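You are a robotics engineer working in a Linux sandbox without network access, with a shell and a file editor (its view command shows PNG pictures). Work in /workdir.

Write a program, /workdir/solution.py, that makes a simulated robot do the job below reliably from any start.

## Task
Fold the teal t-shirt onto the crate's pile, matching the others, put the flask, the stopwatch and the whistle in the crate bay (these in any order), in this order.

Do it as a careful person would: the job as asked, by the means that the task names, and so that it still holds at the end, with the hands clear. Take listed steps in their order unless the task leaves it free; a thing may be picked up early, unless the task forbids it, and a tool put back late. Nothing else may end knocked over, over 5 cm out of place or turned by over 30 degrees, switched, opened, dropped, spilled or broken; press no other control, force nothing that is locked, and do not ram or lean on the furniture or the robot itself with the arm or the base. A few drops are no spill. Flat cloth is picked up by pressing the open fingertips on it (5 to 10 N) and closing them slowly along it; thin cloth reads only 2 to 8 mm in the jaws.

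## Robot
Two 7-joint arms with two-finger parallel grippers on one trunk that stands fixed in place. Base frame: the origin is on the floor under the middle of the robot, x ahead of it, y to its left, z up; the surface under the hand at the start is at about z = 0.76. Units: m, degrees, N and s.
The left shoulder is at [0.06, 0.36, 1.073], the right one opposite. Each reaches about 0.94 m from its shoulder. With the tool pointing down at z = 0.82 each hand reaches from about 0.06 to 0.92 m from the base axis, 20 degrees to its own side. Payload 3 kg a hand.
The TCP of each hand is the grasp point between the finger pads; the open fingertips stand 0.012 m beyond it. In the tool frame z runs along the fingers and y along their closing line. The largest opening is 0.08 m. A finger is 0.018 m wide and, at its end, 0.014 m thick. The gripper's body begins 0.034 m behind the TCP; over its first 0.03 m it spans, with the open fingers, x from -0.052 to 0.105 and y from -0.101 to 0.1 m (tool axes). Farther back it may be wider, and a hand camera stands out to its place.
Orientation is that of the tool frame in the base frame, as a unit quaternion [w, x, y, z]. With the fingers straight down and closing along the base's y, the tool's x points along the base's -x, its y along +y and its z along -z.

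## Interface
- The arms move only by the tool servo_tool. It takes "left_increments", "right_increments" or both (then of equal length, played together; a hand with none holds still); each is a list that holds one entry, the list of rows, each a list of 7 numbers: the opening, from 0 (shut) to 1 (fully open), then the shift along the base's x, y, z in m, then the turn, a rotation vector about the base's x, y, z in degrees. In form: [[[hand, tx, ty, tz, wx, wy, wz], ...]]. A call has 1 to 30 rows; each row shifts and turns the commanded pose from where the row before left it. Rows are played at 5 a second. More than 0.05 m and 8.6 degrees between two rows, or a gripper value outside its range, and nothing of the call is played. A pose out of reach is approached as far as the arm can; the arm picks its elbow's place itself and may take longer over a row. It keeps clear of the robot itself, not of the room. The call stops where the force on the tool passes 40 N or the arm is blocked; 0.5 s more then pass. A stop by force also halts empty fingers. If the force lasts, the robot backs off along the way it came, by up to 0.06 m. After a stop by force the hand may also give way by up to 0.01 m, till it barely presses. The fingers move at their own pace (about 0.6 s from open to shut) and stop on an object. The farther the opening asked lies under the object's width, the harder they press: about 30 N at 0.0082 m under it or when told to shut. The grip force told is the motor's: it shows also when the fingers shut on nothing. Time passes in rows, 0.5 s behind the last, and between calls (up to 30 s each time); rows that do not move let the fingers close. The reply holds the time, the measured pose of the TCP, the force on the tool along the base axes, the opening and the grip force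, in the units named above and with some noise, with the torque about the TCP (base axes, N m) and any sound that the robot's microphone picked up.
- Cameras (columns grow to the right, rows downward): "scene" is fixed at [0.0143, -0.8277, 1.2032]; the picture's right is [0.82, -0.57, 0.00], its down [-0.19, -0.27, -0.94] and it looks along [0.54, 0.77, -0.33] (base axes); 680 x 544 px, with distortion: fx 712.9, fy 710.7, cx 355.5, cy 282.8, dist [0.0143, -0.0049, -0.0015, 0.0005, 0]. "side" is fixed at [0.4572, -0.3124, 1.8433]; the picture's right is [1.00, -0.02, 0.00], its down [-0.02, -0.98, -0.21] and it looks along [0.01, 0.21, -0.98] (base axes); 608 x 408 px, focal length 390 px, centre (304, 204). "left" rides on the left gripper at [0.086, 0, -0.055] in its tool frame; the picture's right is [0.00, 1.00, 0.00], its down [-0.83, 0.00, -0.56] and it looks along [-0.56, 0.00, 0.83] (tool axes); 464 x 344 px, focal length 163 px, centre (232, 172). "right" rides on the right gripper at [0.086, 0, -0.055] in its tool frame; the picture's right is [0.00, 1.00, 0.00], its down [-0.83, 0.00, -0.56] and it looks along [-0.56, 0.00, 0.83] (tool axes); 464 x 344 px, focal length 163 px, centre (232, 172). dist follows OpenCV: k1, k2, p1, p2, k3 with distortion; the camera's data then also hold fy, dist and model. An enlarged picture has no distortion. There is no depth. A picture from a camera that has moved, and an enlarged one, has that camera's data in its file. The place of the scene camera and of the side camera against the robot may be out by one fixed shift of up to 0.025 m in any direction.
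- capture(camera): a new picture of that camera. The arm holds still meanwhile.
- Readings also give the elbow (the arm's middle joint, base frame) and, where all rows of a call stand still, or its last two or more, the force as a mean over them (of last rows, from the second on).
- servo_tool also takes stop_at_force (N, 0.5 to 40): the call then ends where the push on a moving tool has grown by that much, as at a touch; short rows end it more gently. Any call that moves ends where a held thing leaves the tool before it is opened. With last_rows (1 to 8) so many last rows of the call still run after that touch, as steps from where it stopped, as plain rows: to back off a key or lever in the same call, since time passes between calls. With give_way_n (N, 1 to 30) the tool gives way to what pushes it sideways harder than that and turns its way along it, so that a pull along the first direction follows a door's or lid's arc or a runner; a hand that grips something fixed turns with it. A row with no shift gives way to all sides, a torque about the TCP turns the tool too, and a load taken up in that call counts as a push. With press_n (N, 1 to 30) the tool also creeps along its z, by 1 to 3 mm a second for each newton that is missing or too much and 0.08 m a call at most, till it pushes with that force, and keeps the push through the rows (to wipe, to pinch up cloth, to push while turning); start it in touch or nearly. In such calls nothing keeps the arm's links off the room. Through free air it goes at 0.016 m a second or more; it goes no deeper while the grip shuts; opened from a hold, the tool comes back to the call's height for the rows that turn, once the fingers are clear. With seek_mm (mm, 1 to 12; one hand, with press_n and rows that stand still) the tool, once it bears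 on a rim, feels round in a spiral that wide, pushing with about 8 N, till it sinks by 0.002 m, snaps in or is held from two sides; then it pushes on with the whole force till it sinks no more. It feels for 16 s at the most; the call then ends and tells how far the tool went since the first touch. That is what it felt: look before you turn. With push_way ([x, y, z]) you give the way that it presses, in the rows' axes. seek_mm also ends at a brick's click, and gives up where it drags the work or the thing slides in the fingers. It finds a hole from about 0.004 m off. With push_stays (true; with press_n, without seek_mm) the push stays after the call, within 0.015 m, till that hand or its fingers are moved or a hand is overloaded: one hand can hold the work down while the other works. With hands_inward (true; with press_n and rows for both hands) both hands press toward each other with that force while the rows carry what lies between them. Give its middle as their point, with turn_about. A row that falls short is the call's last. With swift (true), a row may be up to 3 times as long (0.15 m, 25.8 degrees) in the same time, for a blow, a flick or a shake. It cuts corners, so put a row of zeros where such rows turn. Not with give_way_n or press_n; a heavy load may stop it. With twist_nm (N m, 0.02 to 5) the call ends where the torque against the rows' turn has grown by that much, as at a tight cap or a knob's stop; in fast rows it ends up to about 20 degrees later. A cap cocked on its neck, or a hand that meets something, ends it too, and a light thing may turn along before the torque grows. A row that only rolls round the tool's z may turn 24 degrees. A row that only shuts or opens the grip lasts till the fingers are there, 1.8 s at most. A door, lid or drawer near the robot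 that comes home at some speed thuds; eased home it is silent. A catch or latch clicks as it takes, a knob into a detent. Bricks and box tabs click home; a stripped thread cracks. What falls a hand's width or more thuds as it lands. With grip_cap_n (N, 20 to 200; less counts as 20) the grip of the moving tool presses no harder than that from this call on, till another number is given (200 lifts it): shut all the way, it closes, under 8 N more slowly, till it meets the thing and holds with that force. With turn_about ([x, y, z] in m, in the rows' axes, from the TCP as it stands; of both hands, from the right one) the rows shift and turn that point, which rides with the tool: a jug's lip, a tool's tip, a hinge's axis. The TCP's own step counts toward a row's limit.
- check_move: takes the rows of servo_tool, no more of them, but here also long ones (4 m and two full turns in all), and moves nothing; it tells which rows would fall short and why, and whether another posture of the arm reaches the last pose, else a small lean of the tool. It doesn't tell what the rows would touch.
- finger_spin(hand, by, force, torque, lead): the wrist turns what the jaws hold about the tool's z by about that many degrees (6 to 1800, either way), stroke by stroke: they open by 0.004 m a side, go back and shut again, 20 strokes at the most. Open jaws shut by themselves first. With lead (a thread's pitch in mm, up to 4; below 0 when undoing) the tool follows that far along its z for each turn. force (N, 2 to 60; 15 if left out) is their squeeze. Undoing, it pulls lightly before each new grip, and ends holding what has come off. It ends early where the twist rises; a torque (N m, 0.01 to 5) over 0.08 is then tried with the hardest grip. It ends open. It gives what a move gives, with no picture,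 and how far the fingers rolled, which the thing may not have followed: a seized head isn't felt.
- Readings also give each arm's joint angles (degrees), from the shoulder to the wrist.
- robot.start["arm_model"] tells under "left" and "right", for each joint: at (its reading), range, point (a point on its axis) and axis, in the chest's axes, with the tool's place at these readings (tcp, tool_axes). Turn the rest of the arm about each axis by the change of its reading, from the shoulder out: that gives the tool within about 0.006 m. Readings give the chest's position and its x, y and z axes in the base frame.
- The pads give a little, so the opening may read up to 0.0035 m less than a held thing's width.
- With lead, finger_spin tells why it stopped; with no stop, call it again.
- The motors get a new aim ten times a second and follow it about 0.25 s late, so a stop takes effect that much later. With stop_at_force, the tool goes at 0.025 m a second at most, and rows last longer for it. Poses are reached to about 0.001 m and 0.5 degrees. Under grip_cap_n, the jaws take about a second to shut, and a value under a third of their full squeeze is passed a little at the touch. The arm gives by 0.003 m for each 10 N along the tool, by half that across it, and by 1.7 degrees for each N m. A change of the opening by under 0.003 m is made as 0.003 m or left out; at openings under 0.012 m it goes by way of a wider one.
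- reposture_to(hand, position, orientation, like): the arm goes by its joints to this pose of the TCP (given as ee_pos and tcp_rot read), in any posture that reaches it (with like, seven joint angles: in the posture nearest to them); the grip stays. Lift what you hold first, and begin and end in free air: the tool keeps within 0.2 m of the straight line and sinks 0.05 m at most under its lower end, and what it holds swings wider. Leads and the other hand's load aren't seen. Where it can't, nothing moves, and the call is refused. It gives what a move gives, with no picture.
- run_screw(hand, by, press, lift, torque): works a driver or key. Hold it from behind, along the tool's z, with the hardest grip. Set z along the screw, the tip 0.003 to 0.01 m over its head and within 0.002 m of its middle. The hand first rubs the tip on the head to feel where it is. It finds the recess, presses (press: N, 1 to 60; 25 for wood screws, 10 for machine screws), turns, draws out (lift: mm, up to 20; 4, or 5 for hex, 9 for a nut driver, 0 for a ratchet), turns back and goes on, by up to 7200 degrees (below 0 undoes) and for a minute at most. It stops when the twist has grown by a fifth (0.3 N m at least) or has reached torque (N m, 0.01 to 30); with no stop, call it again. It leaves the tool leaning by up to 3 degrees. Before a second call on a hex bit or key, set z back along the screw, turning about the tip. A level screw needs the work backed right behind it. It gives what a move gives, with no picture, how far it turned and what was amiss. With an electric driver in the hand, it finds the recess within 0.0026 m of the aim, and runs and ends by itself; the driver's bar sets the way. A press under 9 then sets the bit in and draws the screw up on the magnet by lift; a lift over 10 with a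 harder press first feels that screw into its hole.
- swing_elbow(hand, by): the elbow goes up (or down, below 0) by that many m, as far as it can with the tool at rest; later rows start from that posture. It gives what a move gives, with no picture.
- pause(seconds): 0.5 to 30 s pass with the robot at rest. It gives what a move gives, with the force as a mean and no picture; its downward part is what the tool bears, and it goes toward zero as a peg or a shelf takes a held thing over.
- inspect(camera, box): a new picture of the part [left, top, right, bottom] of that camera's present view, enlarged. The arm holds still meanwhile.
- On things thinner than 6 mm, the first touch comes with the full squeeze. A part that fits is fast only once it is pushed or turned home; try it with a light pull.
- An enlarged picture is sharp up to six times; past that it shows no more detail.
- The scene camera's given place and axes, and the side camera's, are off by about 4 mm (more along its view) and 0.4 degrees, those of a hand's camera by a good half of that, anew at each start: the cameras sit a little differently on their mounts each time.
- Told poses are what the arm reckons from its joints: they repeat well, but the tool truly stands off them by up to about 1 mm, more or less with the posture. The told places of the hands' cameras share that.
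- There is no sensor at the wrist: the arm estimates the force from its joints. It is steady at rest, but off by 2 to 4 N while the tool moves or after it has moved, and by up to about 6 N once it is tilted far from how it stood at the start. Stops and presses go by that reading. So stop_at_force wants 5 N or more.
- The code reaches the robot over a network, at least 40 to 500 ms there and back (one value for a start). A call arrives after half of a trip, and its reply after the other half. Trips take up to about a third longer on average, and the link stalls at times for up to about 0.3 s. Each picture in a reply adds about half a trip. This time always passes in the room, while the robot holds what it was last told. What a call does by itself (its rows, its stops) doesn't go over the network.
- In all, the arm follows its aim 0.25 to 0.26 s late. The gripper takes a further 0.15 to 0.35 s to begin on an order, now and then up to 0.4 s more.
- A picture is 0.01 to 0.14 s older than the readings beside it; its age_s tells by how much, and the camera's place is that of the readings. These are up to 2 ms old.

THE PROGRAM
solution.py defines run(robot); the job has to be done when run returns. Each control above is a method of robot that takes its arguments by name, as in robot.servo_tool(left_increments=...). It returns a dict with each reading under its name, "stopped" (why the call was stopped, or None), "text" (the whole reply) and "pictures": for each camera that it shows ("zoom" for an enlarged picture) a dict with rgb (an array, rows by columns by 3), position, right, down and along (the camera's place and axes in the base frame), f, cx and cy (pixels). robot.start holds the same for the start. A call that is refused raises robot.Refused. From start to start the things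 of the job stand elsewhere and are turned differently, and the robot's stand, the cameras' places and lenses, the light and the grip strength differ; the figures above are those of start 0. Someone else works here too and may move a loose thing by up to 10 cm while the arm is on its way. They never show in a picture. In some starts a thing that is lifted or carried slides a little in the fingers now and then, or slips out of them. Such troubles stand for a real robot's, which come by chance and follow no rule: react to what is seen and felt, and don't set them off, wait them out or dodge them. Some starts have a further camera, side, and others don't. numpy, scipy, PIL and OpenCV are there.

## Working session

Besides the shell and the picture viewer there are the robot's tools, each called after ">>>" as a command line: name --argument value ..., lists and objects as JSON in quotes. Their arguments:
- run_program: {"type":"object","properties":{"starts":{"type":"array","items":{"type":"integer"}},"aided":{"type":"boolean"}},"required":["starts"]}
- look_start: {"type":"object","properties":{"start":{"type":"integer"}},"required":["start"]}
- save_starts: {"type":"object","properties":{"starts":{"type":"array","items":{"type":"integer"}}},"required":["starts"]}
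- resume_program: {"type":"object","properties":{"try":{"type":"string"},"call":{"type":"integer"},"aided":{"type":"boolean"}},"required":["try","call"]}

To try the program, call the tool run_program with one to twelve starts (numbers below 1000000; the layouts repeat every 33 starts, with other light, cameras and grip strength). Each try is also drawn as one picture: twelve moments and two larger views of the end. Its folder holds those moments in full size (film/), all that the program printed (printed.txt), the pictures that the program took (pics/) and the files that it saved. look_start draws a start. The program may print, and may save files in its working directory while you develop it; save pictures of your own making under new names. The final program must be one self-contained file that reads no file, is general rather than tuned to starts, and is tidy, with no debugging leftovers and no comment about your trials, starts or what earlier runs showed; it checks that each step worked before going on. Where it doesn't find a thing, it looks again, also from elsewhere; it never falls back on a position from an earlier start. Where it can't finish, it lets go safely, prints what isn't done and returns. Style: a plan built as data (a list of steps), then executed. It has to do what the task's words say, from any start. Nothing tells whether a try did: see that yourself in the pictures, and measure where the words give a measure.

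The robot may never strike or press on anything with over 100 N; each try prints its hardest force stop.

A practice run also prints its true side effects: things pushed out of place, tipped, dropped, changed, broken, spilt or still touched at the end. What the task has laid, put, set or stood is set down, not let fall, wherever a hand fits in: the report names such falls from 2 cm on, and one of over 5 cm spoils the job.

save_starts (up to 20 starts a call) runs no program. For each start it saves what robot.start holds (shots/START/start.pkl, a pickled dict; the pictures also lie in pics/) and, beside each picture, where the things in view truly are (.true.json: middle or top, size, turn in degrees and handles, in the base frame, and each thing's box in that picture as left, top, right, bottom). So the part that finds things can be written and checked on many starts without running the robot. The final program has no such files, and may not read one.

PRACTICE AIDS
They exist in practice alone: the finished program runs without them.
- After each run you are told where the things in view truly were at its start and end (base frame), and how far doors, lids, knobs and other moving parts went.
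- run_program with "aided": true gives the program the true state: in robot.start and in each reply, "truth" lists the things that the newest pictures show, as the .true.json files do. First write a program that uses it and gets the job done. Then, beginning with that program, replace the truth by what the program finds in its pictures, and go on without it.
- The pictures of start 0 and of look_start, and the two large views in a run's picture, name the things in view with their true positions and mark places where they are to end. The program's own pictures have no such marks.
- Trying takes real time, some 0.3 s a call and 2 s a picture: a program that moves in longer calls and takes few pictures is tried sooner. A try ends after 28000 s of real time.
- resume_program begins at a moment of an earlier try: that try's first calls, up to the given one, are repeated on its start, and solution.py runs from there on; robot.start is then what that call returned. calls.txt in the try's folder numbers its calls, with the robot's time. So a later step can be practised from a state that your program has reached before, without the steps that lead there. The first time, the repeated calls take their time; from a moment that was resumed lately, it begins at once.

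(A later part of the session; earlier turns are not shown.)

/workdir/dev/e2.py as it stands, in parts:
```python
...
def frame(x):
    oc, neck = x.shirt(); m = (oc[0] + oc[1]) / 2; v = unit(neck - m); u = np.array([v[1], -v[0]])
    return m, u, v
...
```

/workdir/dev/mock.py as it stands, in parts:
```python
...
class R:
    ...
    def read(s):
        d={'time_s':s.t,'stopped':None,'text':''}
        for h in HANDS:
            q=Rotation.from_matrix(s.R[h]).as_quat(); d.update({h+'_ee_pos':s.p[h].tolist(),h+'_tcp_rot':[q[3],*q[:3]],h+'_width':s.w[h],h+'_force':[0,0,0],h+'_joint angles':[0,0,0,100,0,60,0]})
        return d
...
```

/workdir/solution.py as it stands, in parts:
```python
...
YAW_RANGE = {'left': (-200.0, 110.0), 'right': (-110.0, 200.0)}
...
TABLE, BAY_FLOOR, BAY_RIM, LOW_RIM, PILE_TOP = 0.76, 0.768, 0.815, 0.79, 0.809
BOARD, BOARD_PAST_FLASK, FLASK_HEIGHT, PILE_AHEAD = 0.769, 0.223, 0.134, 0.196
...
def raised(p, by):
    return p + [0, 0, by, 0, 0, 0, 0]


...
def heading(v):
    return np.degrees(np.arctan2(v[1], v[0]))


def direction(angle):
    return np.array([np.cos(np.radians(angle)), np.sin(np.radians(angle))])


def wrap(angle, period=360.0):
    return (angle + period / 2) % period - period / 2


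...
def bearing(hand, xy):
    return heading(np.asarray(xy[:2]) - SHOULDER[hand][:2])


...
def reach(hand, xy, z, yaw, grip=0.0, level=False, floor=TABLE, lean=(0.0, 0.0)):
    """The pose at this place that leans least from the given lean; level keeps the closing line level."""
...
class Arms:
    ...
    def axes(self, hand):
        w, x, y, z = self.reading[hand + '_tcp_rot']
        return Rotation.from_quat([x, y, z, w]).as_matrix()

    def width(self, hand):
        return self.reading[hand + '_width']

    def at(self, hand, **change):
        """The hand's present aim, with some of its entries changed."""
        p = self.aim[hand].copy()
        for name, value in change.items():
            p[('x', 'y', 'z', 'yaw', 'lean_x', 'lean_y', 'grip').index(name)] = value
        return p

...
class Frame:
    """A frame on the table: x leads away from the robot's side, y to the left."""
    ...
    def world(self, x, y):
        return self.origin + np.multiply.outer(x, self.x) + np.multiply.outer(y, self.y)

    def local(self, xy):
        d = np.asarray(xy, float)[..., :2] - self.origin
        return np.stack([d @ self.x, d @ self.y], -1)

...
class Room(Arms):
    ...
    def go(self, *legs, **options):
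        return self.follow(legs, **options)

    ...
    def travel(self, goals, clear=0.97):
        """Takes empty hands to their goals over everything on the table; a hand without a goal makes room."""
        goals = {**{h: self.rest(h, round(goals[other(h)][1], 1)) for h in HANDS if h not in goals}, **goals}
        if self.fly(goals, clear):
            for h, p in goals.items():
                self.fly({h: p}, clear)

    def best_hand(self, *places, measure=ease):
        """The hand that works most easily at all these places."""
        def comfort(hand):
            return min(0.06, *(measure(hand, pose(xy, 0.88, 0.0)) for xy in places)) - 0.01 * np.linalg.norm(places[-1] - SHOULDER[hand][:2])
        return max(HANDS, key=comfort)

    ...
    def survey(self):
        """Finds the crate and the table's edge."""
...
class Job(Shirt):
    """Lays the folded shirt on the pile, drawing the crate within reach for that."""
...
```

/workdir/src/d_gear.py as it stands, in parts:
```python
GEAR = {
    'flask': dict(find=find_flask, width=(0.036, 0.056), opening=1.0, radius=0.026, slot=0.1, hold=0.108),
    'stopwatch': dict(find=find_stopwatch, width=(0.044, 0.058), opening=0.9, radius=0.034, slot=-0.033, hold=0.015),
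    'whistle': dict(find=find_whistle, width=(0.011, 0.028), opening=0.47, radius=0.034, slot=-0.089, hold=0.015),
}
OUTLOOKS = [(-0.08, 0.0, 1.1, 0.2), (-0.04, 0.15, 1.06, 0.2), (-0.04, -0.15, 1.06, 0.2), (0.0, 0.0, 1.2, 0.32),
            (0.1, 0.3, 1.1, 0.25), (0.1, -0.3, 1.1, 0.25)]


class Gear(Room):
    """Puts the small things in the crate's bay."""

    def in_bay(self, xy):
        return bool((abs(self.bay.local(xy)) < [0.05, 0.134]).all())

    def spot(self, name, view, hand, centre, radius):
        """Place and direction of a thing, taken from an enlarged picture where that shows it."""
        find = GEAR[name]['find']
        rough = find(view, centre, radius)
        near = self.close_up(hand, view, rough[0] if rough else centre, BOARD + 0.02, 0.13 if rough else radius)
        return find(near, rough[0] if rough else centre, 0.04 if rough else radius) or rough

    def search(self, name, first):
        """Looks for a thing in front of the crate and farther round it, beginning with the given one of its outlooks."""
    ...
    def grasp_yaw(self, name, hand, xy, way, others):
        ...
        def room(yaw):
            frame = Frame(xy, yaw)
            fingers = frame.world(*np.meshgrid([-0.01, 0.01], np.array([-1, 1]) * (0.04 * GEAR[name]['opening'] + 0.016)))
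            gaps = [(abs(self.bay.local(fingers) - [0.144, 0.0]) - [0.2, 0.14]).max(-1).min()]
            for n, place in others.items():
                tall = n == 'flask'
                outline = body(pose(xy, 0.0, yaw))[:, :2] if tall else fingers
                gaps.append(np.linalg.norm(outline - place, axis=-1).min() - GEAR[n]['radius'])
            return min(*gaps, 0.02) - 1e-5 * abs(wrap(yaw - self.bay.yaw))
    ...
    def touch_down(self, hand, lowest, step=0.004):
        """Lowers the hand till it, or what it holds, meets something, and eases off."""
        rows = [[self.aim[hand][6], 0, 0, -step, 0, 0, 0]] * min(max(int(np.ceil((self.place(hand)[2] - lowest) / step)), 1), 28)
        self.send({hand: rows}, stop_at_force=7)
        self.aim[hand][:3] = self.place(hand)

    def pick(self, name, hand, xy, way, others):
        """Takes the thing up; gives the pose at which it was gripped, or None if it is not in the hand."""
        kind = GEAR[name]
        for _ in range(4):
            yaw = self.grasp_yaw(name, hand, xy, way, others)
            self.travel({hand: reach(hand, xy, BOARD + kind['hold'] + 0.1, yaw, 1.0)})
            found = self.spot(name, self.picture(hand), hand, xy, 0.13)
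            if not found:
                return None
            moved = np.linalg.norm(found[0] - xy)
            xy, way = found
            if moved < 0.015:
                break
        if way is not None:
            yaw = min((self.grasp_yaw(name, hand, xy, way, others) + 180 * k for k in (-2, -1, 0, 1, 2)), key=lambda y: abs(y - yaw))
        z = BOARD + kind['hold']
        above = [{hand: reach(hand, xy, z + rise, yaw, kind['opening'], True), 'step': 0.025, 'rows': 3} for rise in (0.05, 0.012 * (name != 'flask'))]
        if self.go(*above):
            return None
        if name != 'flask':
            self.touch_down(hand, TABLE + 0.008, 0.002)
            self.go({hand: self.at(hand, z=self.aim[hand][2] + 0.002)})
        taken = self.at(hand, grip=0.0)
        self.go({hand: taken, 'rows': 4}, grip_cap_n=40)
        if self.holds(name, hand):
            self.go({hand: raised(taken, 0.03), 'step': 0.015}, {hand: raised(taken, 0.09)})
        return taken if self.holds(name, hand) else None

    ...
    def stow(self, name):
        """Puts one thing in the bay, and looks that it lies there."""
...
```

```bash
cd /workdir; cp -r src tmp/src_036; python3 - <<'E'
p='src/d_gear.py'; s=open(p).read()
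s=s.replace('''            (0.1, 0.3, 1.1, 0.25), (0.1, -0.3, 1.1, 0.25)]

''','''            (0.1, 0.3, 1.1, 0.25), (0.1, -0.3, 1.1, 0.25)]


def finger_corners(name, xy, yaw):
    """The outer corners of the fingers when they stand open round a thing."""
    return Frame(xy, yaw).world(*np.meshgrid([-0.01, 0.01], np.array([-1, 1]) * (0.04 * GEAR[name]['opening'] + 0.016)))

''')
s=s.replace('''    def spot(self, name''','''    def crate_gaps(self, points):
        """How far points lie outside the crate along each of its axes."""
        return abs(self.bay.local(points) - [0.144, 0.0]) - [0.2, 0.14]

    def spot(self, name''',1)
s=s.replace('''            frame = Frame(xy, yaw)
            fingers = frame.world(*np.meshgrid([-0.01, 0.01], np.array([-1, 1]) * (0.04 * GEAR[name]['opening'] + 0.016)))
            gaps = [(abs(self.bay.local(fingers) - [0.144, 0.0]) - [0.2, 0.14]).max(-1).min()]
''','''            fingers = finger_corners(name, xy, yaw)
            gaps = [self.crate_gaps(fingers).max(-1).min()]
''')
s=s.replace('''    def pick(self, name''','''    def draw_clear(self, hand, xy):
        """Takes a thing that lies against the crate with the fingers closing along the wall, and lays it down farther off."""
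        gaps = self.crate_gaps(xy)
        inward = direction(self.bay.yaw + 90 * gaps.argmax())
        inward *= np.sign(inward @ (self.bay.world(0.144, 0.0) - xy))
        easiest = bearing(hand, xy) + np.mean(YAW_RANGE[hand])
        yaw = easiest + wrap(heading(inward) - easiest)

        def beside(gap, z, grip):
            return reach(hand, xy + (gaps.max() - gap) * inward, z, yaw, grip, True, lean=16 * inward)
        gap = max(gaps.max(), 0.014)
        self.travel({hand: beside(gap, 0.9, 1.0)})
        if not self.go({hand: beside(gap, 0.805, 1.0), 'step': 0.02}):
            self.touch_down(hand, TABLE + 0.014, 0.002)
            z = self.aim[hand][2] + 0.002
            self.go({hand: self.at(hand, z=z)})
            self.go({hand: self.at(hand, grip=0.0), 'rows': 4}, grip_cap_n=25)
            self.go({hand: beside(gap, z + 0.02, 0.0), 'step': 0.008}, {hand: beside(0.062, z + 0.02, 0.0), 'step': 0.012})
            self.touch_down(hand, TABLE + 0.014, 0.002)

    def pick(self, name''',1)
s=s.replace('''key=lambda y: abs(y - yaw))
        z = BOARD''','''key=lambda y: abs(y - yaw))
            if self.crate_gaps(finger_corners(name, xy, yaw)).max(-1).min() < -0.002 < self.crate_gaps(xy).max():
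                return self.draw_clear(hand, xy + 0.009 * (name == 'whistle') * direction(way))
        z = BOARD''')
open(p,'w').write(s)
E
cat dev/mk.sh; cat > dev/g1.py <<'E'
def run(robot):
    job = Job(robot); job.survey()
    (xy, way), others = job.search('whistle', 0)
    hand = job.best_hand(xy, job.bay.origin, measure=ease)
    taken = job.pick('whistle', hand, xy, way, others)
    print('taken', hand, taken, job.bay.yaw)
    yaw = job.bay.yaw + 180 * round((taken[3] - job.bay.yaw) / 180)
    g = job.bay.world(-0.0765, -0.115)
    p = reach(hand, g, 0.84, yaw + (90 if abs(wrap(taken[3] - job.bay.yaw, 180)) > 45 and False else 0) , level=True)
    p = reach(hand, job.bay.world(-0.07, -0.105), 0.84, job.bay.yaw + 90 * round((taken[3] - job.bay.yaw) / 90), level=True)
    job.go({hand: raised(p, 0.04)}, {hand: p, 'step': 0.02})
    job.go({hand: job.at(hand, grip=0.3), 'rows': 4})
    job.go({hand: job.at(hand, z=1.0)})
    old = Gear.draw_clear
    def dc(self, hand, xy):
        print('draw_clear', hand, self.bay.local(xy)); old(self, hand, xy); print(' width', self.width(hand), self.aim[hand].round(3))
    Gear.draw_clear = dc
    job.stow('whistle'); print('done')
E
cat src/[a-g]_*.py dev/g1.py > solution.py; python3 -m py_compile solution.py
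```

```text
#!/bin/sh
cd /workdir; cat src/[a-g]_*.py dev/wrap.py "$@" > solution.py; python3 -c "import ast;ast.parse(open('solution.py').read())"
```

>>> run_program --starts '[326,321,328]' --aided true

```text
start 326: the program ran to its end; ended at 146 s after 74 calls; force stops 0; side effects: none; picture: runs/037_start326/film.png
truly, at the start (base frame, m): teal t-shirt middle [0.375, -0.438, 0.79], its own corners (two of the hem, then the upper outer ends) [[0.299, -0.411, 0.762], [0.361, -0.466, 0.765], [0.356, -0.522, 0.761], [0.328, -0.344, 0.761]], the middle of its top edge [0.472, -0.471, 0.769], 18% lying open; flask middle [0.32, 0.311, 0.836], turned -98.0 degrees; crate bay top [0.436, 0.26, 0.768], turned -90.0 degrees; stopwatch middle [0.321, 0.221, 0.778], turned -90.0 degrees; whistle middle [0.317, 0.131, 0.778], turned -78.0 degrees; folded teal t-shirt middle [0.632, 0.264, 0.799], turned -89.0 degrees; squad crate middle [0.58, 0.26, 0.787], turned -90.0 degrees; folded teal t-shirt middle [0.63, 0.261, 0.778], turned -91.0 degrees; table box carry handle middle [0.887, -0.24, 0.777], turned to -0.0 degrees (shut 0.0, open 92.0); box lid middle [0.9, -0.24, 0.766], turned -92.0 degrees; gear board middle [0.32, 0.218, 0.764], turned -90.0 degrees; table box right latch middle [0.48, 0.652, 0.879], turned to 148.0 degrees (shut 0.0, open 150.0); dial middle [0.85, -0.485, 0.808], turned to 0.0 degrees (shut 0.0, open 355.0)
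truly, at the end (base frame, m): teal t-shirt middle [0.375, -0.438, 0.79], its own corners (two of the hem, then the upper outer ends) [[0.299, -0.411, 0.762], [0.361, -0.466, 0.765], [0.356, -0.522, 0.761], [0.328, -0.344, 0.761]], the middle of its top edge [0.472, -0.471, 0.769], 18% lying open; flask middle [0.32, 0.311, 0.836], turned -98.0 degrees; crate bay top [0.436, 0.26, 0.768], turned -90.0 degrees; stopwatch middle [0.298, 0.234, 0.778], turned -107.0 degrees; whistle middle [0.44, 0.172, 0.778], turned 180.0 degrees; gear board middle [0.319, 0.218, 0.764], turned -90.0 degrees; squad crate middle [0.58, 0.26, 0.787], turned -90.0 degrees; folded teal t-shirt middle [0.632, 0.264, 0.799], turned -89.0 degrees; folded teal t-shirt middle [0.63, 0.261, 0.778], turned -91.0 degrees; kitchen scale middle [0.63, -0.56, 0.769], turned -90.0 degrees
truly, parts that move: table box carry handle turns from 0 (shut) to 92 (open) degrees: -0 at the start, -0 to -0 on the way, -0 at the end; table box right latch turns from 0 (shut) to 150 (open) degrees: 148 at the start, 148 to 148 on the way, 148 at the end; dial turns from 0 (shut) to 355 (open) degrees: 0 at the start, 0 to 0 on the way, 0 at the end; table box left latch turns from 0 (shut) to 150 (open) degrees: 148 at the start, 148 to 148 on the way, 148 at the end
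taken right [ 0.3212      0.1214      0.7833     84.94099054  0.          0.
  0.        ] -0.5
draw_clear right [-0.06288949 -0.08894386]
 width 0.0435 [ 0.317  0.173  0.786 -0.5   15.999 -0.14   0.   ]
done

start 321: the program ran to its end; ended at 114 s after 88 calls; force stops 0; side effects: none; picture: runs/037_start321/film.png
truly, at the start (base frame, m): teal t-shirt middle [0.631, -0.195, 0.79], its own corners (two of the hem, then the upper outer ends) [[0.553, -0.178, 0.762], [0.621, -0.224, 0.765], [0.624, -0.281, 0.761], [0.571, -0.108, 0.761]], the middle of its top edge [0.732, -0.214, 0.769], 18% lying open; flask middle [0.554, 0.496, 0.836], turned -98.0 degrees; crate bay top [0.686, 0.41, 0.768], turned -90.0 degrees; stopwatch middle [0.555, 0.406, 0.778], turned -90.0 degrees; whistle middle [0.551, 0.316, 0.778], turned -78.0 degrees; gear board middle [0.553, 0.403, 0.764], turned -90.0 degrees
truly, at the end (base frame, m): teal t-shirt middle [0.631, -0.195, 0.79], its own corners (two of the hem, then the upper outer ends) [[0.553, -0.178, 0.762], [0.621, -0.224, 0.765], [0.624, -0.281, 0.761], [0.571, -0.108, 0.761]], the middle of its top edge [0.732, -0.214, 0.769], 18% lying open; flask middle [0.554, 0.496, 0.836], turned -98.0 degrees; crate bay top [0.686, 0.41, 0.768], turned -90.0 degrees; stopwatch middle [0.555, 0.406, 0.778], turned -90.0 degrees; whistle middle [0.701, 0.326, 0.777], turned -166.0 degrees; squad crate middle [0.83, 0.41, 0.787], turned -90.0 degrees; folded teal t-shirt middle [0.882, 0.414, 0.799], turned -89.0 degrees; folded teal t-shirt middle [0.88, 0.411, 0.778], turned -91.0 degrees; gear board middle [0.554, 0.403, 0.764], turned -90.0 degrees
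truly, parts that move: table box right latch turns from 0 (shut) to 150 (open) degrees: 148 at the start, 148 to 148 on the way, 148 at the end
taken left [ 0.5513      0.3042      0.7831     85.16340672  0.          0.
  0.        ] 0.0
draw_clear left [-0.07859099 -0.09752231]
 width 0.0426 [ 0.572  0.314  0.785 -0.    16.     0.     0.   ]
done

start 328: the program ran to its end; ended at 121 s after 76 calls; force stops 0; side effects: none; picture: runs/037_start328/film.png
truly, at the start (base frame, m): teal t-shirt middle [0.473, -0.419, 0.79], its own corners (two of the hem, then the upper outer ends) [[0.393, -0.411, 0.762], [0.467, -0.449, 0.765], [0.475, -0.505, 0.761], [0.404, -0.34, 0.761]], the middle of its top edge [0.575, -0.427, 0.769], 18% lying open; flask middle [0.43, 0.296, 0.836], turned -99.0 degrees; crate bay top [0.536, 0.26, 0.768], turned -90.0 degrees; stopwatch middle [0.429, 0.206, 0.778], turned -91.0 degrees; whistle middle [0.424, 0.116, 0.778], turned -79.0 degrees; folded teal t-shirt middle [0.732, 0.264, 0.799], turned -89.0 degrees; squad crate middle [0.68, 0.26, 0.787], turned -90.0 degrees; folded teal t-shirt middle [0.73, 0.261, 0.778], turned -91.0 degrees; gear board middle [0.428, 0.203, 0.764], turned -91.0 degrees
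truly, at the end (base frame, m): teal t-shirt middle [0.473, -0.419, 0.79], its own corners (two of the hem, then the upper outer ends) [[0.393, -0.411, 0.762], [0.467, -0.449, 0.765], [0.475, -0.505, 0.761], [0.404, -0.34, 0.761]], the middle of its top edge [0.575, -0.427, 0.769], 18% lying open; flask middle [0.43, 0.296, 0.836], turned -99.0 degrees; crate bay top [0.536, 0.26, 0.768], turned -90.0 degrees; stopwatch middle [0.426, 0.207, 0.778], turned -92.0 degrees; whistle middle [0.549, 0.171, 0.777], turned -163.0 degrees; gear board middle [0.428, 0.203, 0.764], turned -91.0 degrees; squad crate middle [0.68, 0.26, 0.787], turned -90.0 degrees; folded teal t-shirt middle [0.732, 0.264, 0.799], turned -89.0 degrees; folded teal t-shirt middle [0.73, 0.261, 0.778], turned -91.0 degrees
truly, parts that move: table box right latch turns from 0 (shut) to 150 (open) degrees: 148 at the start, 148 to 148 on the way, 148 at the end
taken left [  0.4248       0.1024       0.7828     -95.71101603   0.
   0.           0.        ] 0.0
draw_clear left [-0.07295009 -0.09701698]
 width 0.0436 [ 0.42   0.16   0.801  0.    16.     0.     0.   ]
done
```

View /workdir/tmp/a.png

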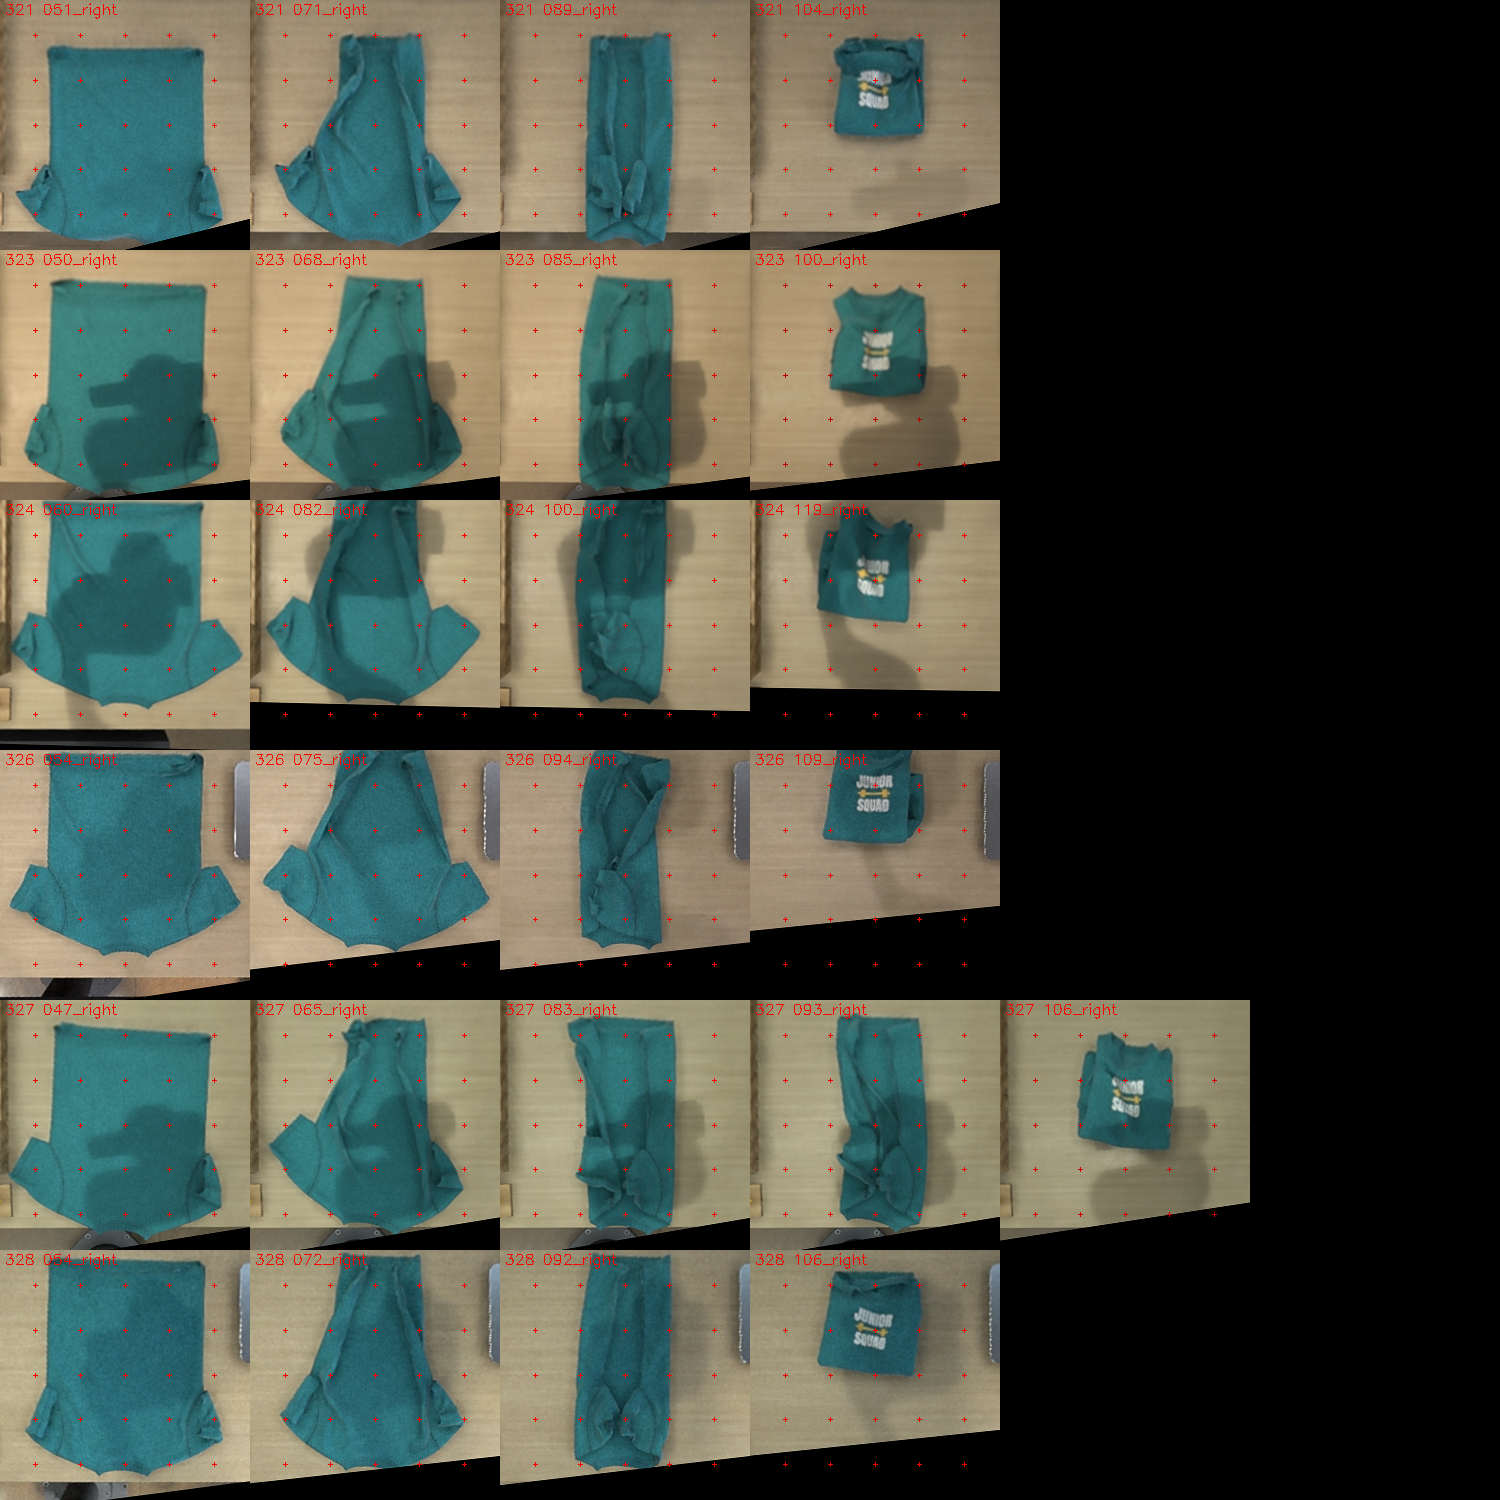

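```bash
cd /workdir; cat src/[a-g]_*.py > solution.py; python3 -m py_compile solution.py; grep -n "print\|open(" solution.py; md5sum solution.py
```

```text
399:    def __init__(self, points, printed):
400:        self.points, self.printed = points, printed
959:        return all(-0.035 < w - SHIRT_WIDTH < 0.022 for w in widths) and shirt.far - shirt.near > 0.3 and len(shirt.printed) < 150
1235:            print('Not done: %s (%s).' % (step.text, trouble))
b8597a7b6f6dc34c5136b83a239f1af1  solution.py
```

>>> run_program --starts '[329,330,331,333,334,336,337,338,339,340]'

```text
start 329: the program ran to its end; ended at 420 s after 185 calls; force stops 0; side effects: none; picture: runs/038_start329/film.png
truly, at the start (base frame, m): teal t-shirt middle [0.444, -0.26, 0.79], its own corners (two of the hem, then the upper outer ends) [[0.368, -0.235, 0.762], [0.431, -0.288, 0.765], [0.427, -0.345, 0.761], [0.394, -0.168, 0.761]], the middle of its top edge [0.542, -0.291, 0.769], 18% lying open; flask middle [0.373, 0.375, 0.836], turned -101.0 degrees; crate bay top [0.486, 0.31, 0.768], turned -90.0 degrees; stopwatch middle [0.37, 0.285, 0.778], turned -93.0 degrees; whistle middle [0.362, 0.195, 0.778], turned -81.0 degrees; gear board middle [0.369, 0.282, 0.764], turned -93.0 degrees; squad crate middle [0.63, 0.31, 0.787], turned -90.0 degrees; folded teal t-shirt middle [0.682, 0.314, 0.799], turned -89.0 degrees; table box right latch middle [0.429, 0.754, 0.879], turned to 148.0 degrees (shut 0.0, open 150.0); folded teal t-shirt middle [0.68, 0.311, 0.778], turned -91.0 degrees
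truly, at the end (base frame, m): teal t-shirt middle [0.67, 0.289, 0.825], its own corners (two of the hem, then the upper outer ends) [[0.8, 0.314, 0.811], [0.755, 0.285, 0.82], [0.705, 0.22, 0.819], [0.658, 0.364, 0.819]], the middle of its top edge [0.779, 0.303, 0.822], 26% lying open; flask middle [0.484, 0.387, 0.835], turned -99.0 degrees; crate bay top [0.489, 0.286, 0.768], turned -88.0 degrees; stopwatch middle [0.49, 0.25, 0.777], turned -132.0 degrees; whistle middle [0.476, 0.194, 0.777], turned 16.0 degrees; squad crate middle [0.633, 0.291, 0.787], turned -88.0 degrees; folded teal t-shirt middle [0.685, 0.296, 0.799], turned -88.0 degrees; gear board middle [0.369, 0.282, 0.764], turned -93.0 degrees; folded teal t-shirt middle [0.683, 0.293, 0.778], turned -89.0 degrees; kitchen scale tare button middle [0.594, -0.565, 0.779], slid to -0.0 (shut 0.0, open 0.002)
truly, parts that move: table box right latch turns from 0 (shut) to 150 (open) degrees: 148 at the start, 148 to 148 on the way, 148 at the end; kitchen scale tare button slides from 0 (shut) to 2 (open) mm: -0 at the start, -0 to -0 on the way, -0 at the end; dial turns from 0 (shut) to 355 (open) degrees: 0 at the start, 0 to 0 on the way, 0 at the end; table box carry handle turns from 0 (shut) to 92 (open) degrees: -0 at the start, -0 to -0 on the way, -0 at the end

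start 330: the program ran to its end; ended at 467 s after 198 calls; force stops 0; side effects: none; picture: runs/038_start330/film.png
truly, at the start (base frame, m): teal t-shirt middle [0.562, -0.477, 0.79], its own corners (two of the hem, then the upper outer ends) [[0.487, -0.447, 0.762], [0.548, -0.504, 0.765], [0.54, -0.56, 0.761], [0.518, -0.382, 0.761]], the middle of its top edge [0.658, -0.513, 0.769], 18% lying open; flask middle [0.511, 0.302, 0.836], turned -97.0 degrees; crate bay top [0.636, 0.21, 0.768], turned -90.0 degrees; stopwatch middle [0.513, 0.212, 0.778], turned -89.0 degrees; whistle middle [0.511, 0.123, 0.778], turned -77.0 degrees; gear board middle [0.512, 0.209, 0.764], turned -89.0 degrees; squad crate middle [0.78, 0.21, 0.787], turned -90.0 degrees; folded teal t-shirt middle [0.832, 0.214, 0.799], turned -89.0 degrees; folded teal t-shirt middle [0.83, 0.211, 0.778], turned -91.0 degrees; table box right latch middle [0.588, 0.619, 0.879], turned to 148.0 degrees (shut 0.0, open 150.0)
truly, at the end (base frame, m): teal t-shirt middle [0.833, 0.218, 0.822], its own corners (two of the hem, then the upper outer ends) [[0.959, 0.27, 0.819], [0.957, 0.193, 0.819], [0.864, 0.184, 0.817], [0.855, 0.231, 0.815]], the middle of its top edge [0.938, 0.224, 0.817], 30% lying open; flask middle [0.641, 0.307, 0.835], turned -88.0 degrees; crate bay top [0.647, 0.208, 0.768], turned -88.0 degrees; stopwatch middle [0.652, 0.173, 0.777], turned -130.0 degrees; whistle middle [0.641, 0.114, 0.777], turned 22.0 degrees; squad crate middle [0.791, 0.213, 0.787], turned -88.0 degrees; folded teal t-shirt middle [0.844, 0.219, 0.799], turned -88.0 degrees; folded teal t-shirt middle [0.841, 0.216, 0.778], turned -89.0 degrees; gear board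 middle [0.512, 0.209, 0.764], turned -89.0 degrees
truly, parts that move: table box right latch turns from 0 (shut) to 150 (open) degrees: 148 at the start, 148 to 148 on the way, 148 at the end; kitchen scale tare button slides from 0 (shut) to 2 (open) mm: -0 at the start, -0 to -0 on the way, -0 at the end; dial turns from 0 (shut) to 355 (open) degrees: 0 at the start, 0 to 0 on the way, 0 at the end; table box carry handle turns from 0 (shut) to 92 (open) degrees: -0 at the start, -0 to -0 on the way, -0 at the end

start 331: the program ran to its end; ended at 488 s after 189 calls; force stops 0; side effects: none; picture: runs/038_start331/film.png
truly, at the start (base frame, m): teal t-shirt middle [0.706, -0.35, 0.79], its own corners (two of the hem, then the upper outer ends) [[0.628, -0.329, 0.762], [0.694, -0.379, 0.765], [0.693, -0.435, 0.761], [0.651, -0.26, 0.761]], the middle of its top edge [0.805, -0.375, 0.769], 18% lying open; flask middle [0.623, 0.324, 0.836], turned -101.0 degrees; crate bay top [0.736, 0.26, 0.768], turned -90.0 degrees; stopwatch middle [0.62, 0.234, 0.778], turned -93.0 degrees; whistle middle [0.611, 0.145, 0.778], turned -81.0 degrees; gear board middle [0.618, 0.231, 0.764], turned -93.0 degrees
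truly, at the end (base frame, m): teal t-shirt middle [0.924, 0.248, 0.822], its own corners (two of the hem, then the upper outer ends) [[1.042, 0.263, 0.823], [1.042, 0.186, 0.822], [0.918, 0.19, 0.817], [0.926, 0.292, 0.819]], the middle of its top edge [1.029, 0.238, 0.817], 30% lying open; flask middle [0.742, 0.356, 0.835], turned -100.0 degrees; crate bay top [0.739, 0.257, 0.768], turned -92.0 degrees; stopwatch middle [0.741, 0.22, 0.777], turned -133.0 degrees; whistle middle [0.749, 0.17, 0.777], turned -167.0 degrees; gear board middle [0.618, 0.231, 0.764], turned -93.0 degrees; squad crate middle [0.883, 0.251, 0.787], turned -92.0 degrees; folded teal t-shirt middle [0.936, 0.253, 0.799], turned -92.0 degrees; folded teal t-shirt middle [0.933, 0.25, 0.778], turned -93.0 degrees
truly, parts that move: dial turns from 0 (shut) to 355 (open) degrees: 0 at the start, 0 to 0 on the way, 0 at the end; table box carry handle turns from 0 (shut) to 92 (open) degrees: -0 at the start, -0 to -0 on the way, -0 at the end; kitchen scale tare button slides from 0 (shut) to 2 (open) mm: -0 at the start, -0 to -0 on the way, -0 at the end; table box right latch turns from 0 (shut) to 150 (open) degrees: 148 at the start, 148 to 148 on the way, 148 at the end

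start 333: the program ran to its end; ended at 453 s after 192 calls; force stops 0; side effects: none; picture: runs/038_start333/film.png
truly, at the start (base frame, m): teal t-shirt middle [0.675, -0.328, 0.79], its own corners (two of the hem, then the upper outer ends) [[0.6, -0.299, 0.762], [0.661, -0.355, 0.765], [0.653, -0.412, 0.761], [0.63, -0.233, 0.761]], the middle of its top edge [0.771, -0.364, 0.769], 18% lying open; flask middle [0.613, 0.393, 0.836], turned -98.0 degrees; crate bay top [0.736, 0.31, 0.768], turned -90.0 degrees; stopwatch middle [0.614, 0.303, 0.778], turned -90.0 degrees; whistle middle [0.611, 0.214, 0.778], turned -78.0 degrees; gear board middle [0.613, 0.3, 0.764], turned -90.0 degrees; table box right latch middle [0.685, 0.723, 0.879], turned to 148.0 degrees (shut 0.0, open 150.0)
truly, at the end (base frame, m): teal t-shirt middle [0.929, 0.314, 0.823], its own corners (two of the hem, then the upper outer ends) [[1.022, 0.3, 0.816], [1.039, 0.27, 0.821], [0.938, 0.191, 0.8], [0.904, 0.331, 0.814]], the middle of its top edge [1.056, 0.335, 0.81], 30% lying open; flask middle [0.745, 0.409, 0.835], turned -101.0 degrees; crate bay top [0.746, 0.308, 0.768], turned -89.0 degrees; stopwatch middle [0.752, 0.274, 0.777], turned -130.0 degrees; whistle middle [0.761, 0.225, 0.777], turned -160.0 degrees; squad crate middle [0.89, 0.31, 0.787], turned -89.0 degrees; gear board middle [0.613, 0.3, 0.764], turned -90.0 degrees; folded teal t-shirt middle [0.942, 0.315, 0.799], turned -88.0 degrees; folded teal t-shirt middle [0.939, 0.312, 0.778], turned -90.0 degrees
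truly, parts that move: table box right latch turns from 0 (shut) to 150 (open) degrees: 148 at the start, 148 to 148 on the way, 148 at the end; dial turns from 0 (shut) to 355 (open) degrees: 0 at the start, 0 to 0 on the way, 0 at the end; table box carry handle turns from 0 (shut) to 92 (open) degrees: -0 at the start, -0 to -0 on the way, -0 at the end; kitchen scale tare button slides from 0 (shut) to 2 (open) mm: -0 at the start, -0 to -0 on the way, -0 at the end

start 334: the program ran to its end; ended at 483 s after 210 calls; force stops 0; side effects: none; picture: runs/038_start334/film.png
truly, at the start (base frame, m): teal t-shirt middle [0.535, -0.278, 0.79], its own corners (two of the hem, then the upper outer ends) [[0.457, -0.26, 0.762], [0.525, -0.307, 0.765], [0.526, -0.364, 0.761], [0.477, -0.19, 0.761]], the middle of its top edge [0.635, -0.299, 0.769], 18% lying open; flask middle [0.471, 0.414, 0.836], turned -98.0 degrees; crate bay top [0.586, 0.31, 0.768], turned -90.0 degrees; stopwatch middle [0.472, 0.324, 0.778], turned -90.0 degrees; whistle middle [0.468, 0.235, 0.778], turned -78.0 degrees; gear board middle [0.471, 0.321, 0.764], turned -90.0 degrees; table box right latch middle [0.567, 0.709, 0.879], turned to 148.0 degrees (shut 0.0, open 150.0); squad crate middle [0.73, 0.31, 0.787], turned -90.0 degrees; folded teal t-shirt middle [0.782, 0.314, 0.799], turned -89.0 degrees; folded teal t-shirt middle [0.78, 0.311, 0.778], turned -91.0 degrees
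truly, at the end (base frame, m): teal t-shirt middle [0.787, 0.294, 0.822], its own corners (two of the hem, then the upper outer ends) [[0.864, 0.383, 0.83], [0.877, 0.276, 0.826], [0.809, 0.217, 0.826], [0.84, 0.402, 0.833]], the middle of its top edge [0.908, 0.264, 0.812], 31% lying open; flask middle [0.592, 0.395, 0.835], turned -104.0 degrees; crate bay top [0.594, 0.297, 0.768], turned -89.0 degrees; stopwatch middle [0.585, 0.259, 0.777], turned -130.0 degrees; whistle middle [0.61, 0.207, 0.777], turned -157.0 degrees; gear board middle [0.471, 0.321, 0.764], turned -90.0 degrees; squad crate middle [0.738, 0.3, 0.787], turned -89.0 degrees; folded teal t-shirt middle [0.791, 0.305, 0.799], turned -88.0 degrees; folded teal t-shirt middle [0.788, 0.302, 0.778], turned -89.0 degrees
truly, parts that move: table box right latch turns from 0 (shut) to 150 (open) degrees: 148 at the start, 148 to 148 on the way, 148 at the end; dial turns from 0 (shut) to 355 (open) degrees: 0 at the start, 0 to 0 on the way, 0 at the end; table box carry handle turns from 0 (shut) to 92 (open) degrees: -0 at the start, -0 to -0 on the way, -0 at the end; kitchen scale tare button slides from 0 (shut) to 2 (open) mm: -0 at the start, -0 to -0 on the way, -0 at the end

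start 336: the program ran to its end; ended at 514 s after 188 calls; force stops 0; side effects: none; picture: runs/038_start336/film.png
truly, at the start (base frame, m): teal t-shirt middle [0.566, -0.286, 0.79], its own corners (two of the hem, then the upper outer ends) [[0.487, -0.273, 0.762], [0.558, -0.316, 0.765], [0.563, -0.373, 0.761], [0.502, -0.203, 0.761]], the middle of its top edge [0.667, -0.301, 0.769], 18% lying open; flask middle [0.467, 0.251, 0.836], turned 83.0 degrees; crate bay top [0.586, 0.31, 0.768], turned -90.0 degrees; stopwatch middle [0.464, 0.341, 0.778], turned 91.0 degrees; whistle middle [0.465, 0.431, 0.778], turned 103.0 degrees; gear board middle [0.465, 0.344, 0.764], turned 91.0 degrees; squad crate middle [0.73, 0.31, 0.787], turned -90.0 degrees; table box right latch middle [0.577, 0.712, 0.879], turned to 148.0 degrees (shut 0.0, open 150.0); folded teal t-shirt middle [0.782, 0.314, 0.799], turned -89.0 degrees; folded teal t-shirt middle [0.78, 0.311, 0.778], turned -91.0 degrees
truly, at the end (base frame, m): teal t-shirt middle [0.78, 0.319, 0.822], its own corners (two of the hem, then the upper outer ends) [[0.893, 0.323, 0.815], [0.9, 0.302, 0.825], [0.792, 0.243, 0.818], [0.793, 0.354, 0.818]], the middle of its top edge [0.885, 0.323, 0.827], 27% lying open; flask middle [0.595, 0.411, 0.835], turned 101.0 degrees; crate bay top [0.595, 0.313, 0.768], turned -90.0 degrees; stopwatch middle [0.595, 0.283, 0.777], turned 51.0 degrees; whistle middle [0.589, 0.221, 0.777], turned 20.0 degrees; squad crate middle [0.739, 0.314, 0.787], turned -90.0 degrees; gear board middle [0.465, 0.344, 0.764], turned 91.0 degrees; folded teal t-shirt middle [0.791, 0.319, 0.799], turned -89.0 degrees; folded teal t-shirt middle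 [0.788, 0.316, 0.778], turned -90.0 degrees
truly, parts that move: table box right latch turns from 0 (shut) to 150 (open) degrees: 148 at the start, 148 to 148 on the way, 148 at the end; dial turns from 0 (shut) to 355 (open) degrees: 0 at the start, 0 to 0 on the way, 0 at the end; table box carry handle turns from 0 (shut) to 92 (open) degrees: -0 at the start, -0 to -0 on the way, -0 at the end; kitchen scale tare button slides from 0 (shut) to 2 (open) mm: -0 at the start, -0 to -0 on the way, -0 at the end

start 337: the program ran to its end; ended at 409 s after 168 calls; force stops 0; side effects: none; picture: runs/038_start337/film.png
truly, at the start (base frame, m): teal t-shirt middle [0.465, -0.539, 0.79], its own corners (two of the hem, then the upper outer ends) [[0.386, -0.528, 0.762], [0.458, -0.569, 0.765], [0.464, -0.626, 0.761], [0.4, -0.457, 0.761]], the middle of its top edge [0.567, -0.552, 0.769], 18% lying open; flask middle [0.41, 0.132, 0.836], turned -99.0 degrees; crate bay top [0.536, 0.06, 0.768], turned -90.0 degrees; stopwatch middle [0.41, 0.042, 0.778], turned -91.0 degrees; whistle middle [0.405, -0.048, 0.778], turned -79.0 degrees; folded teal t-shirt middle [0.732, 0.064, 0.799], turned -89.0 degrees; squad crate middle [0.68, 0.06, 0.787], turned -90.0 degrees; folded teal t-shirt middle [0.73, 0.061, 0.778], turned -91.0 degrees; gear board middle [0.409, 0.039, 0.764], turned -91.0 degrees
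truly, at the end (base frame, m): teal t-shirt middle [0.719, 0.055, 0.824], its own corners (two of the hem, then the upper outer ends) [[0.808, 0.083, 0.832], [0.812, 0.029, 0.82], [0.743, -0.01, 0.818], [0.694, 0.113, 0.829]], the middle of its top edge [0.834, 0.051, 0.818], 27% lying open; flask middle [0.533, 0.158, 0.835], turned -66.0 degrees; crate bay top [0.536, 0.06, 0.768], turned -90.0 degrees; stopwatch middle [0.536, 0.023, 0.777], turned -129.0 degrees; whistle middle [0.522, -0.035, 0.777], turned 17.0 degrees; squad crate middle [0.68, 0.06, 0.787], turned -90.0 degrees; folded teal t-shirt middle [0.728, 0.065, 0.799], turned -90.0 degrees; gear board middle [0.409, 0.039, 0.764], turned -91.0 degrees; folded teal t-shirt middle [0.73, 0.061, 0.778], turned -91.0 degrees
truly, parts that move: table box right latch turns from 0 (shut) to 150 (open) degrees: 148 at the start, 148 to 148 on the way, 148 at the end; kitchen scale tare button slides from 0 (shut) to 2 (open) mm: -0 at the start, -0 to -0 on the way, -0 at the end; dial turns from 0 (shut) to 355 (open) degrees: 0 at the start, 0 to 0 on the way, 0 at the end; table box carry handle turns from 0 (shut) to 92 (open) degrees: -0 at the start, -0 to -0 on the way, -0 at the end

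start 338: the program ran to its end; ended at 495 s after 194 calls; force stops 0; side effects: none; picture: runs/038_start338/film.png
truly, at the start (base frame, m): teal t-shirt middle [0.498, -0.349, 0.79], its own corners (two of the hem, then the upper outer ends) [[0.421, -0.329, 0.762], [0.487, -0.378, 0.765], [0.486, -0.435, 0.761], [0.443, -0.26, 0.761]], the middle of its top edge [0.597, -0.375, 0.769], 18% lying open; flask middle [0.417, 0.323, 0.836], turned -101.0 degrees; crate bay top [0.536, 0.26, 0.768], turned -90.0 degrees; stopwatch middle [0.414, 0.233, 0.778], turned -93.0 degrees; whistle middle [0.406, 0.144, 0.778], turned -81.0 degrees; squad crate middle [0.68, 0.26, 0.787], turned -90.0 degrees; folded teal t-shirt middle [0.732, 0.264, 0.799], turned -89.0 degrees; folded teal t-shirt middle [0.73, 0.261, 0.778], turned -91.0 degrees; gear board middle [0.413, 0.23, 0.764], turned -93.0 degrees; table box right latch middle [0.582, 0.659, 0.879], turned to 148.0 degrees (shut 0.0, open 150.0)
truly, at the end (base frame, m): teal t-shirt middle [0.729, 0.258, 0.824], its own corners (two of the hem, then the upper outer ends) [[0.829, 0.28, 0.829], [0.824, 0.239, 0.83], [0.757, 0.186, 0.818], [0.748, 0.357, 0.822]], the middle of its top edge [0.843, 0.247, 0.815], 28% lying open; flask middle [0.543, 0.357, 0.835], turned -95.0 degrees; crate bay top [0.545, 0.257, 0.768], turned -90.0 degrees; stopwatch middle [0.546, 0.223, 0.777], turned -131.0 degrees; whistle middle [0.555, 0.173, 0.777], turned -164.0 degrees; squad crate middle [0.689, 0.258, 0.787], turned -90.0 degrees; folded teal t-shirt middle [0.741, 0.263, 0.799], turned -89.0 degrees; gear board middle [0.413, 0.23, 0.764], turned -93.0 degrees; folded teal t-shirt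 middle [0.738, 0.26, 0.778], turned -91.0 degrees
truly, parts that move: table box right latch turns from 0 (shut) to 150 (open) degrees: 148 at the start, 148 to 148 on the way, 148 at the end; kitchen scale tare button slides from 0 (shut) to 2 (open) mm: -0 at the start, -0 to -0 on the way, -0 at the end; dial turns from 0 (shut) to 355 (open) degrees: 0 at the start, 0 to 0 on the way, 0 at the end; table box carry handle turns from 0 (shut) to 92 (open) degrees: -0 at the start, -0 to -0 on the way, -0 at the end

start 339: the program ran to its end; ended at 409 s after 183 calls; force stops 0; side effects: none; picture: runs/038_start339/film.png
truly, at the start (base frame, m): teal t-shirt middle [0.432, -0.471, 0.79], its own corners (two of the hem, then the upper outer ends) [[0.354, -0.451, 0.762], [0.421, -0.5, 0.765], [0.421, -0.557, 0.761], [0.377, -0.382, 0.761]], the middle of its top edge [0.532, -0.496, 0.769], 18% lying open; flask middle [0.374, 0.285, 0.836], turned -101.0 degrees; crate bay top [0.487, 0.212, 0.768], turned -91.0 degrees; stopwatch middle [0.371, 0.195, 0.778], turned -93.0 degrees; whistle middle [0.362, 0.106, 0.778], turned -81.0 degrees; squad crate middle [0.631, 0.21, 0.787], turned -91.0 degrees; folded teal t-shirt middle [0.683, 0.214, 0.799], turned -90.0 degrees; gear board middle [0.369, 0.192, 0.764], turned -93.0 degrees; folded teal t-shirt middle [0.68, 0.211, 0.778], turned -91.0 degrees; kitchen scale middle [0.68, -0.61, 0.769], turned -90.0 degrees
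truly, at the end (base frame, m): teal t-shirt middle [0.672, 0.215, 0.823], its own corners (two of the hem, then the upper outer ends) [[0.775, 0.22, 0.819], [0.761, 0.184, 0.821], [0.702, 0.135, 0.818], [0.701, 0.303, 0.819]], the middle of its top edge [0.792, 0.215, 0.815], 27% lying open; flask middle [0.484, 0.307, 0.835], turned -90.0 degrees; crate bay top [0.487, 0.212, 0.768], turned -91.0 degrees; stopwatch middle [0.489, 0.181, 0.777], turned -96.0 degrees; whistle middle [0.473, 0.121, 0.777], turned 20.0 degrees; table box right latch middle [0.486, 0.596, 0.879], turned to 148.0 degrees (shut 0.0, open 150.0); gear board middle [0.369, 0.192, 0.764], turned -93.0 degrees; storage box middle [0.492, 0.769, 0.84], turned -92.0 degrees; squad crate middle [0.631, 0.21, 0.787], turned -91.0 degrees; folded teal t-shirt middle [0.683, 0.214, 0.799], turned -90.0 degrees; table box left latch middle [0.498, 0.943, 0.879], turned to 148.0 degrees (shut 0.0, open 150.0); folded teal t-shirt middle [0.68, 0.211, 0.778], turned -91.0 degrees
truly, parts that move: table box right latch turns from 0 (shut) to 150 (open) degrees: 148 at the start, 148 to 148 on the way, 148 at the end; kitchen scale tare button slides from 0 (shut) to 2 (open) mm: -0 at the start, -0 to -0 on the way, -0 at the end; dial turns from 0 (shut) to 355 (open) degrees: 0 at the start, 0 to 0 on the way, 0 at the end; table box carry handle turns from 0 (shut) to 92 (open) degrees: -0 at the start, -0 to -0 on the way, -0 at the end; table box left latch turns from 0 (shut) to 150 (open) degrees: 148 at the start, 148 to 148 on the way, 148 at the end

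start 340: the program ran to its end; ended at 470 s after 191 calls; force stops 0; side effects: none; picture: runs/038_start340/film.png
truly, at the start (base frame, m): teal t-shirt middle [0.628, -0.461, 0.79], its own corners (two of the hem, then the upper outer ends) [[0.549, -0.45, 0.762], [0.62, -0.491, 0.765], [0.626, -0.548, 0.761], [0.563, -0.379, 0.761]], the middle of its top edge [0.729, -0.475, 0.769], 18% lying open; flask middle [0.561, 0.271, 0.836], turned -97.0 degrees; crate bay top [0.687, 0.22, 0.768], turned -90.0 degrees; stopwatch middle [0.564, 0.182, 0.778], turned -89.0 degrees; whistle middle [0.562, 0.092, 0.778], turned -77.0 degrees; gear board middle [0.563, 0.179, 0.764], turned -89.0 degrees
truly, at the end (base frame, m): teal t-shirt middle [0.883, 0.218, 0.823], its own corners (two of the hem, then the upper outer ends) [[0.952, 0.215, 0.831], [0.987, 0.174, 0.823], [0.928, 0.191, 0.815], [0.907, 0.304, 0.822]], the middle of its top edge [1.003, 0.219, 0.824], 28% lying open; flask middle [0.693, 0.318, 0.835], turned -87.0 degrees; crate bay top [0.694, 0.219, 0.768], turned -89.0 degrees; stopwatch middle [0.7, 0.185, 0.777], turned -130.0 degrees; whistle middle [0.681, 0.128, 0.777], turned 19.0 degrees; gear board middle [0.563, 0.178, 0.764], turned -89.0 degrees; squad crate middle [0.838, 0.221, 0.787], turned -89.0 degrees; folded teal t-shirt middle [0.891, 0.226, 0.799], turned -89.0 degrees; folded teal t-shirt middle [0.888, 0.223, 0.778], turned -90.0 degrees
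truly, parts that move: table box right latch turns from 0 (shut) to 150 (open) degrees: 148 at the start, 148 to 148 on the way, 148 at the end; kitchen scale tare button slides from 0 (shut) to 2 (open) mm: -0 at the start, -0 to -0 on the way, -0 at the end; dial turns from 0 (shut) to 355 (open) degrees: 0 at the start, 0 to 0 on the way, 0 at the end; table box carry handle turns from 0 (shut) to 92 (open) degrees: -0 at the start, -0 to -0 on the way, -0 at the end
```

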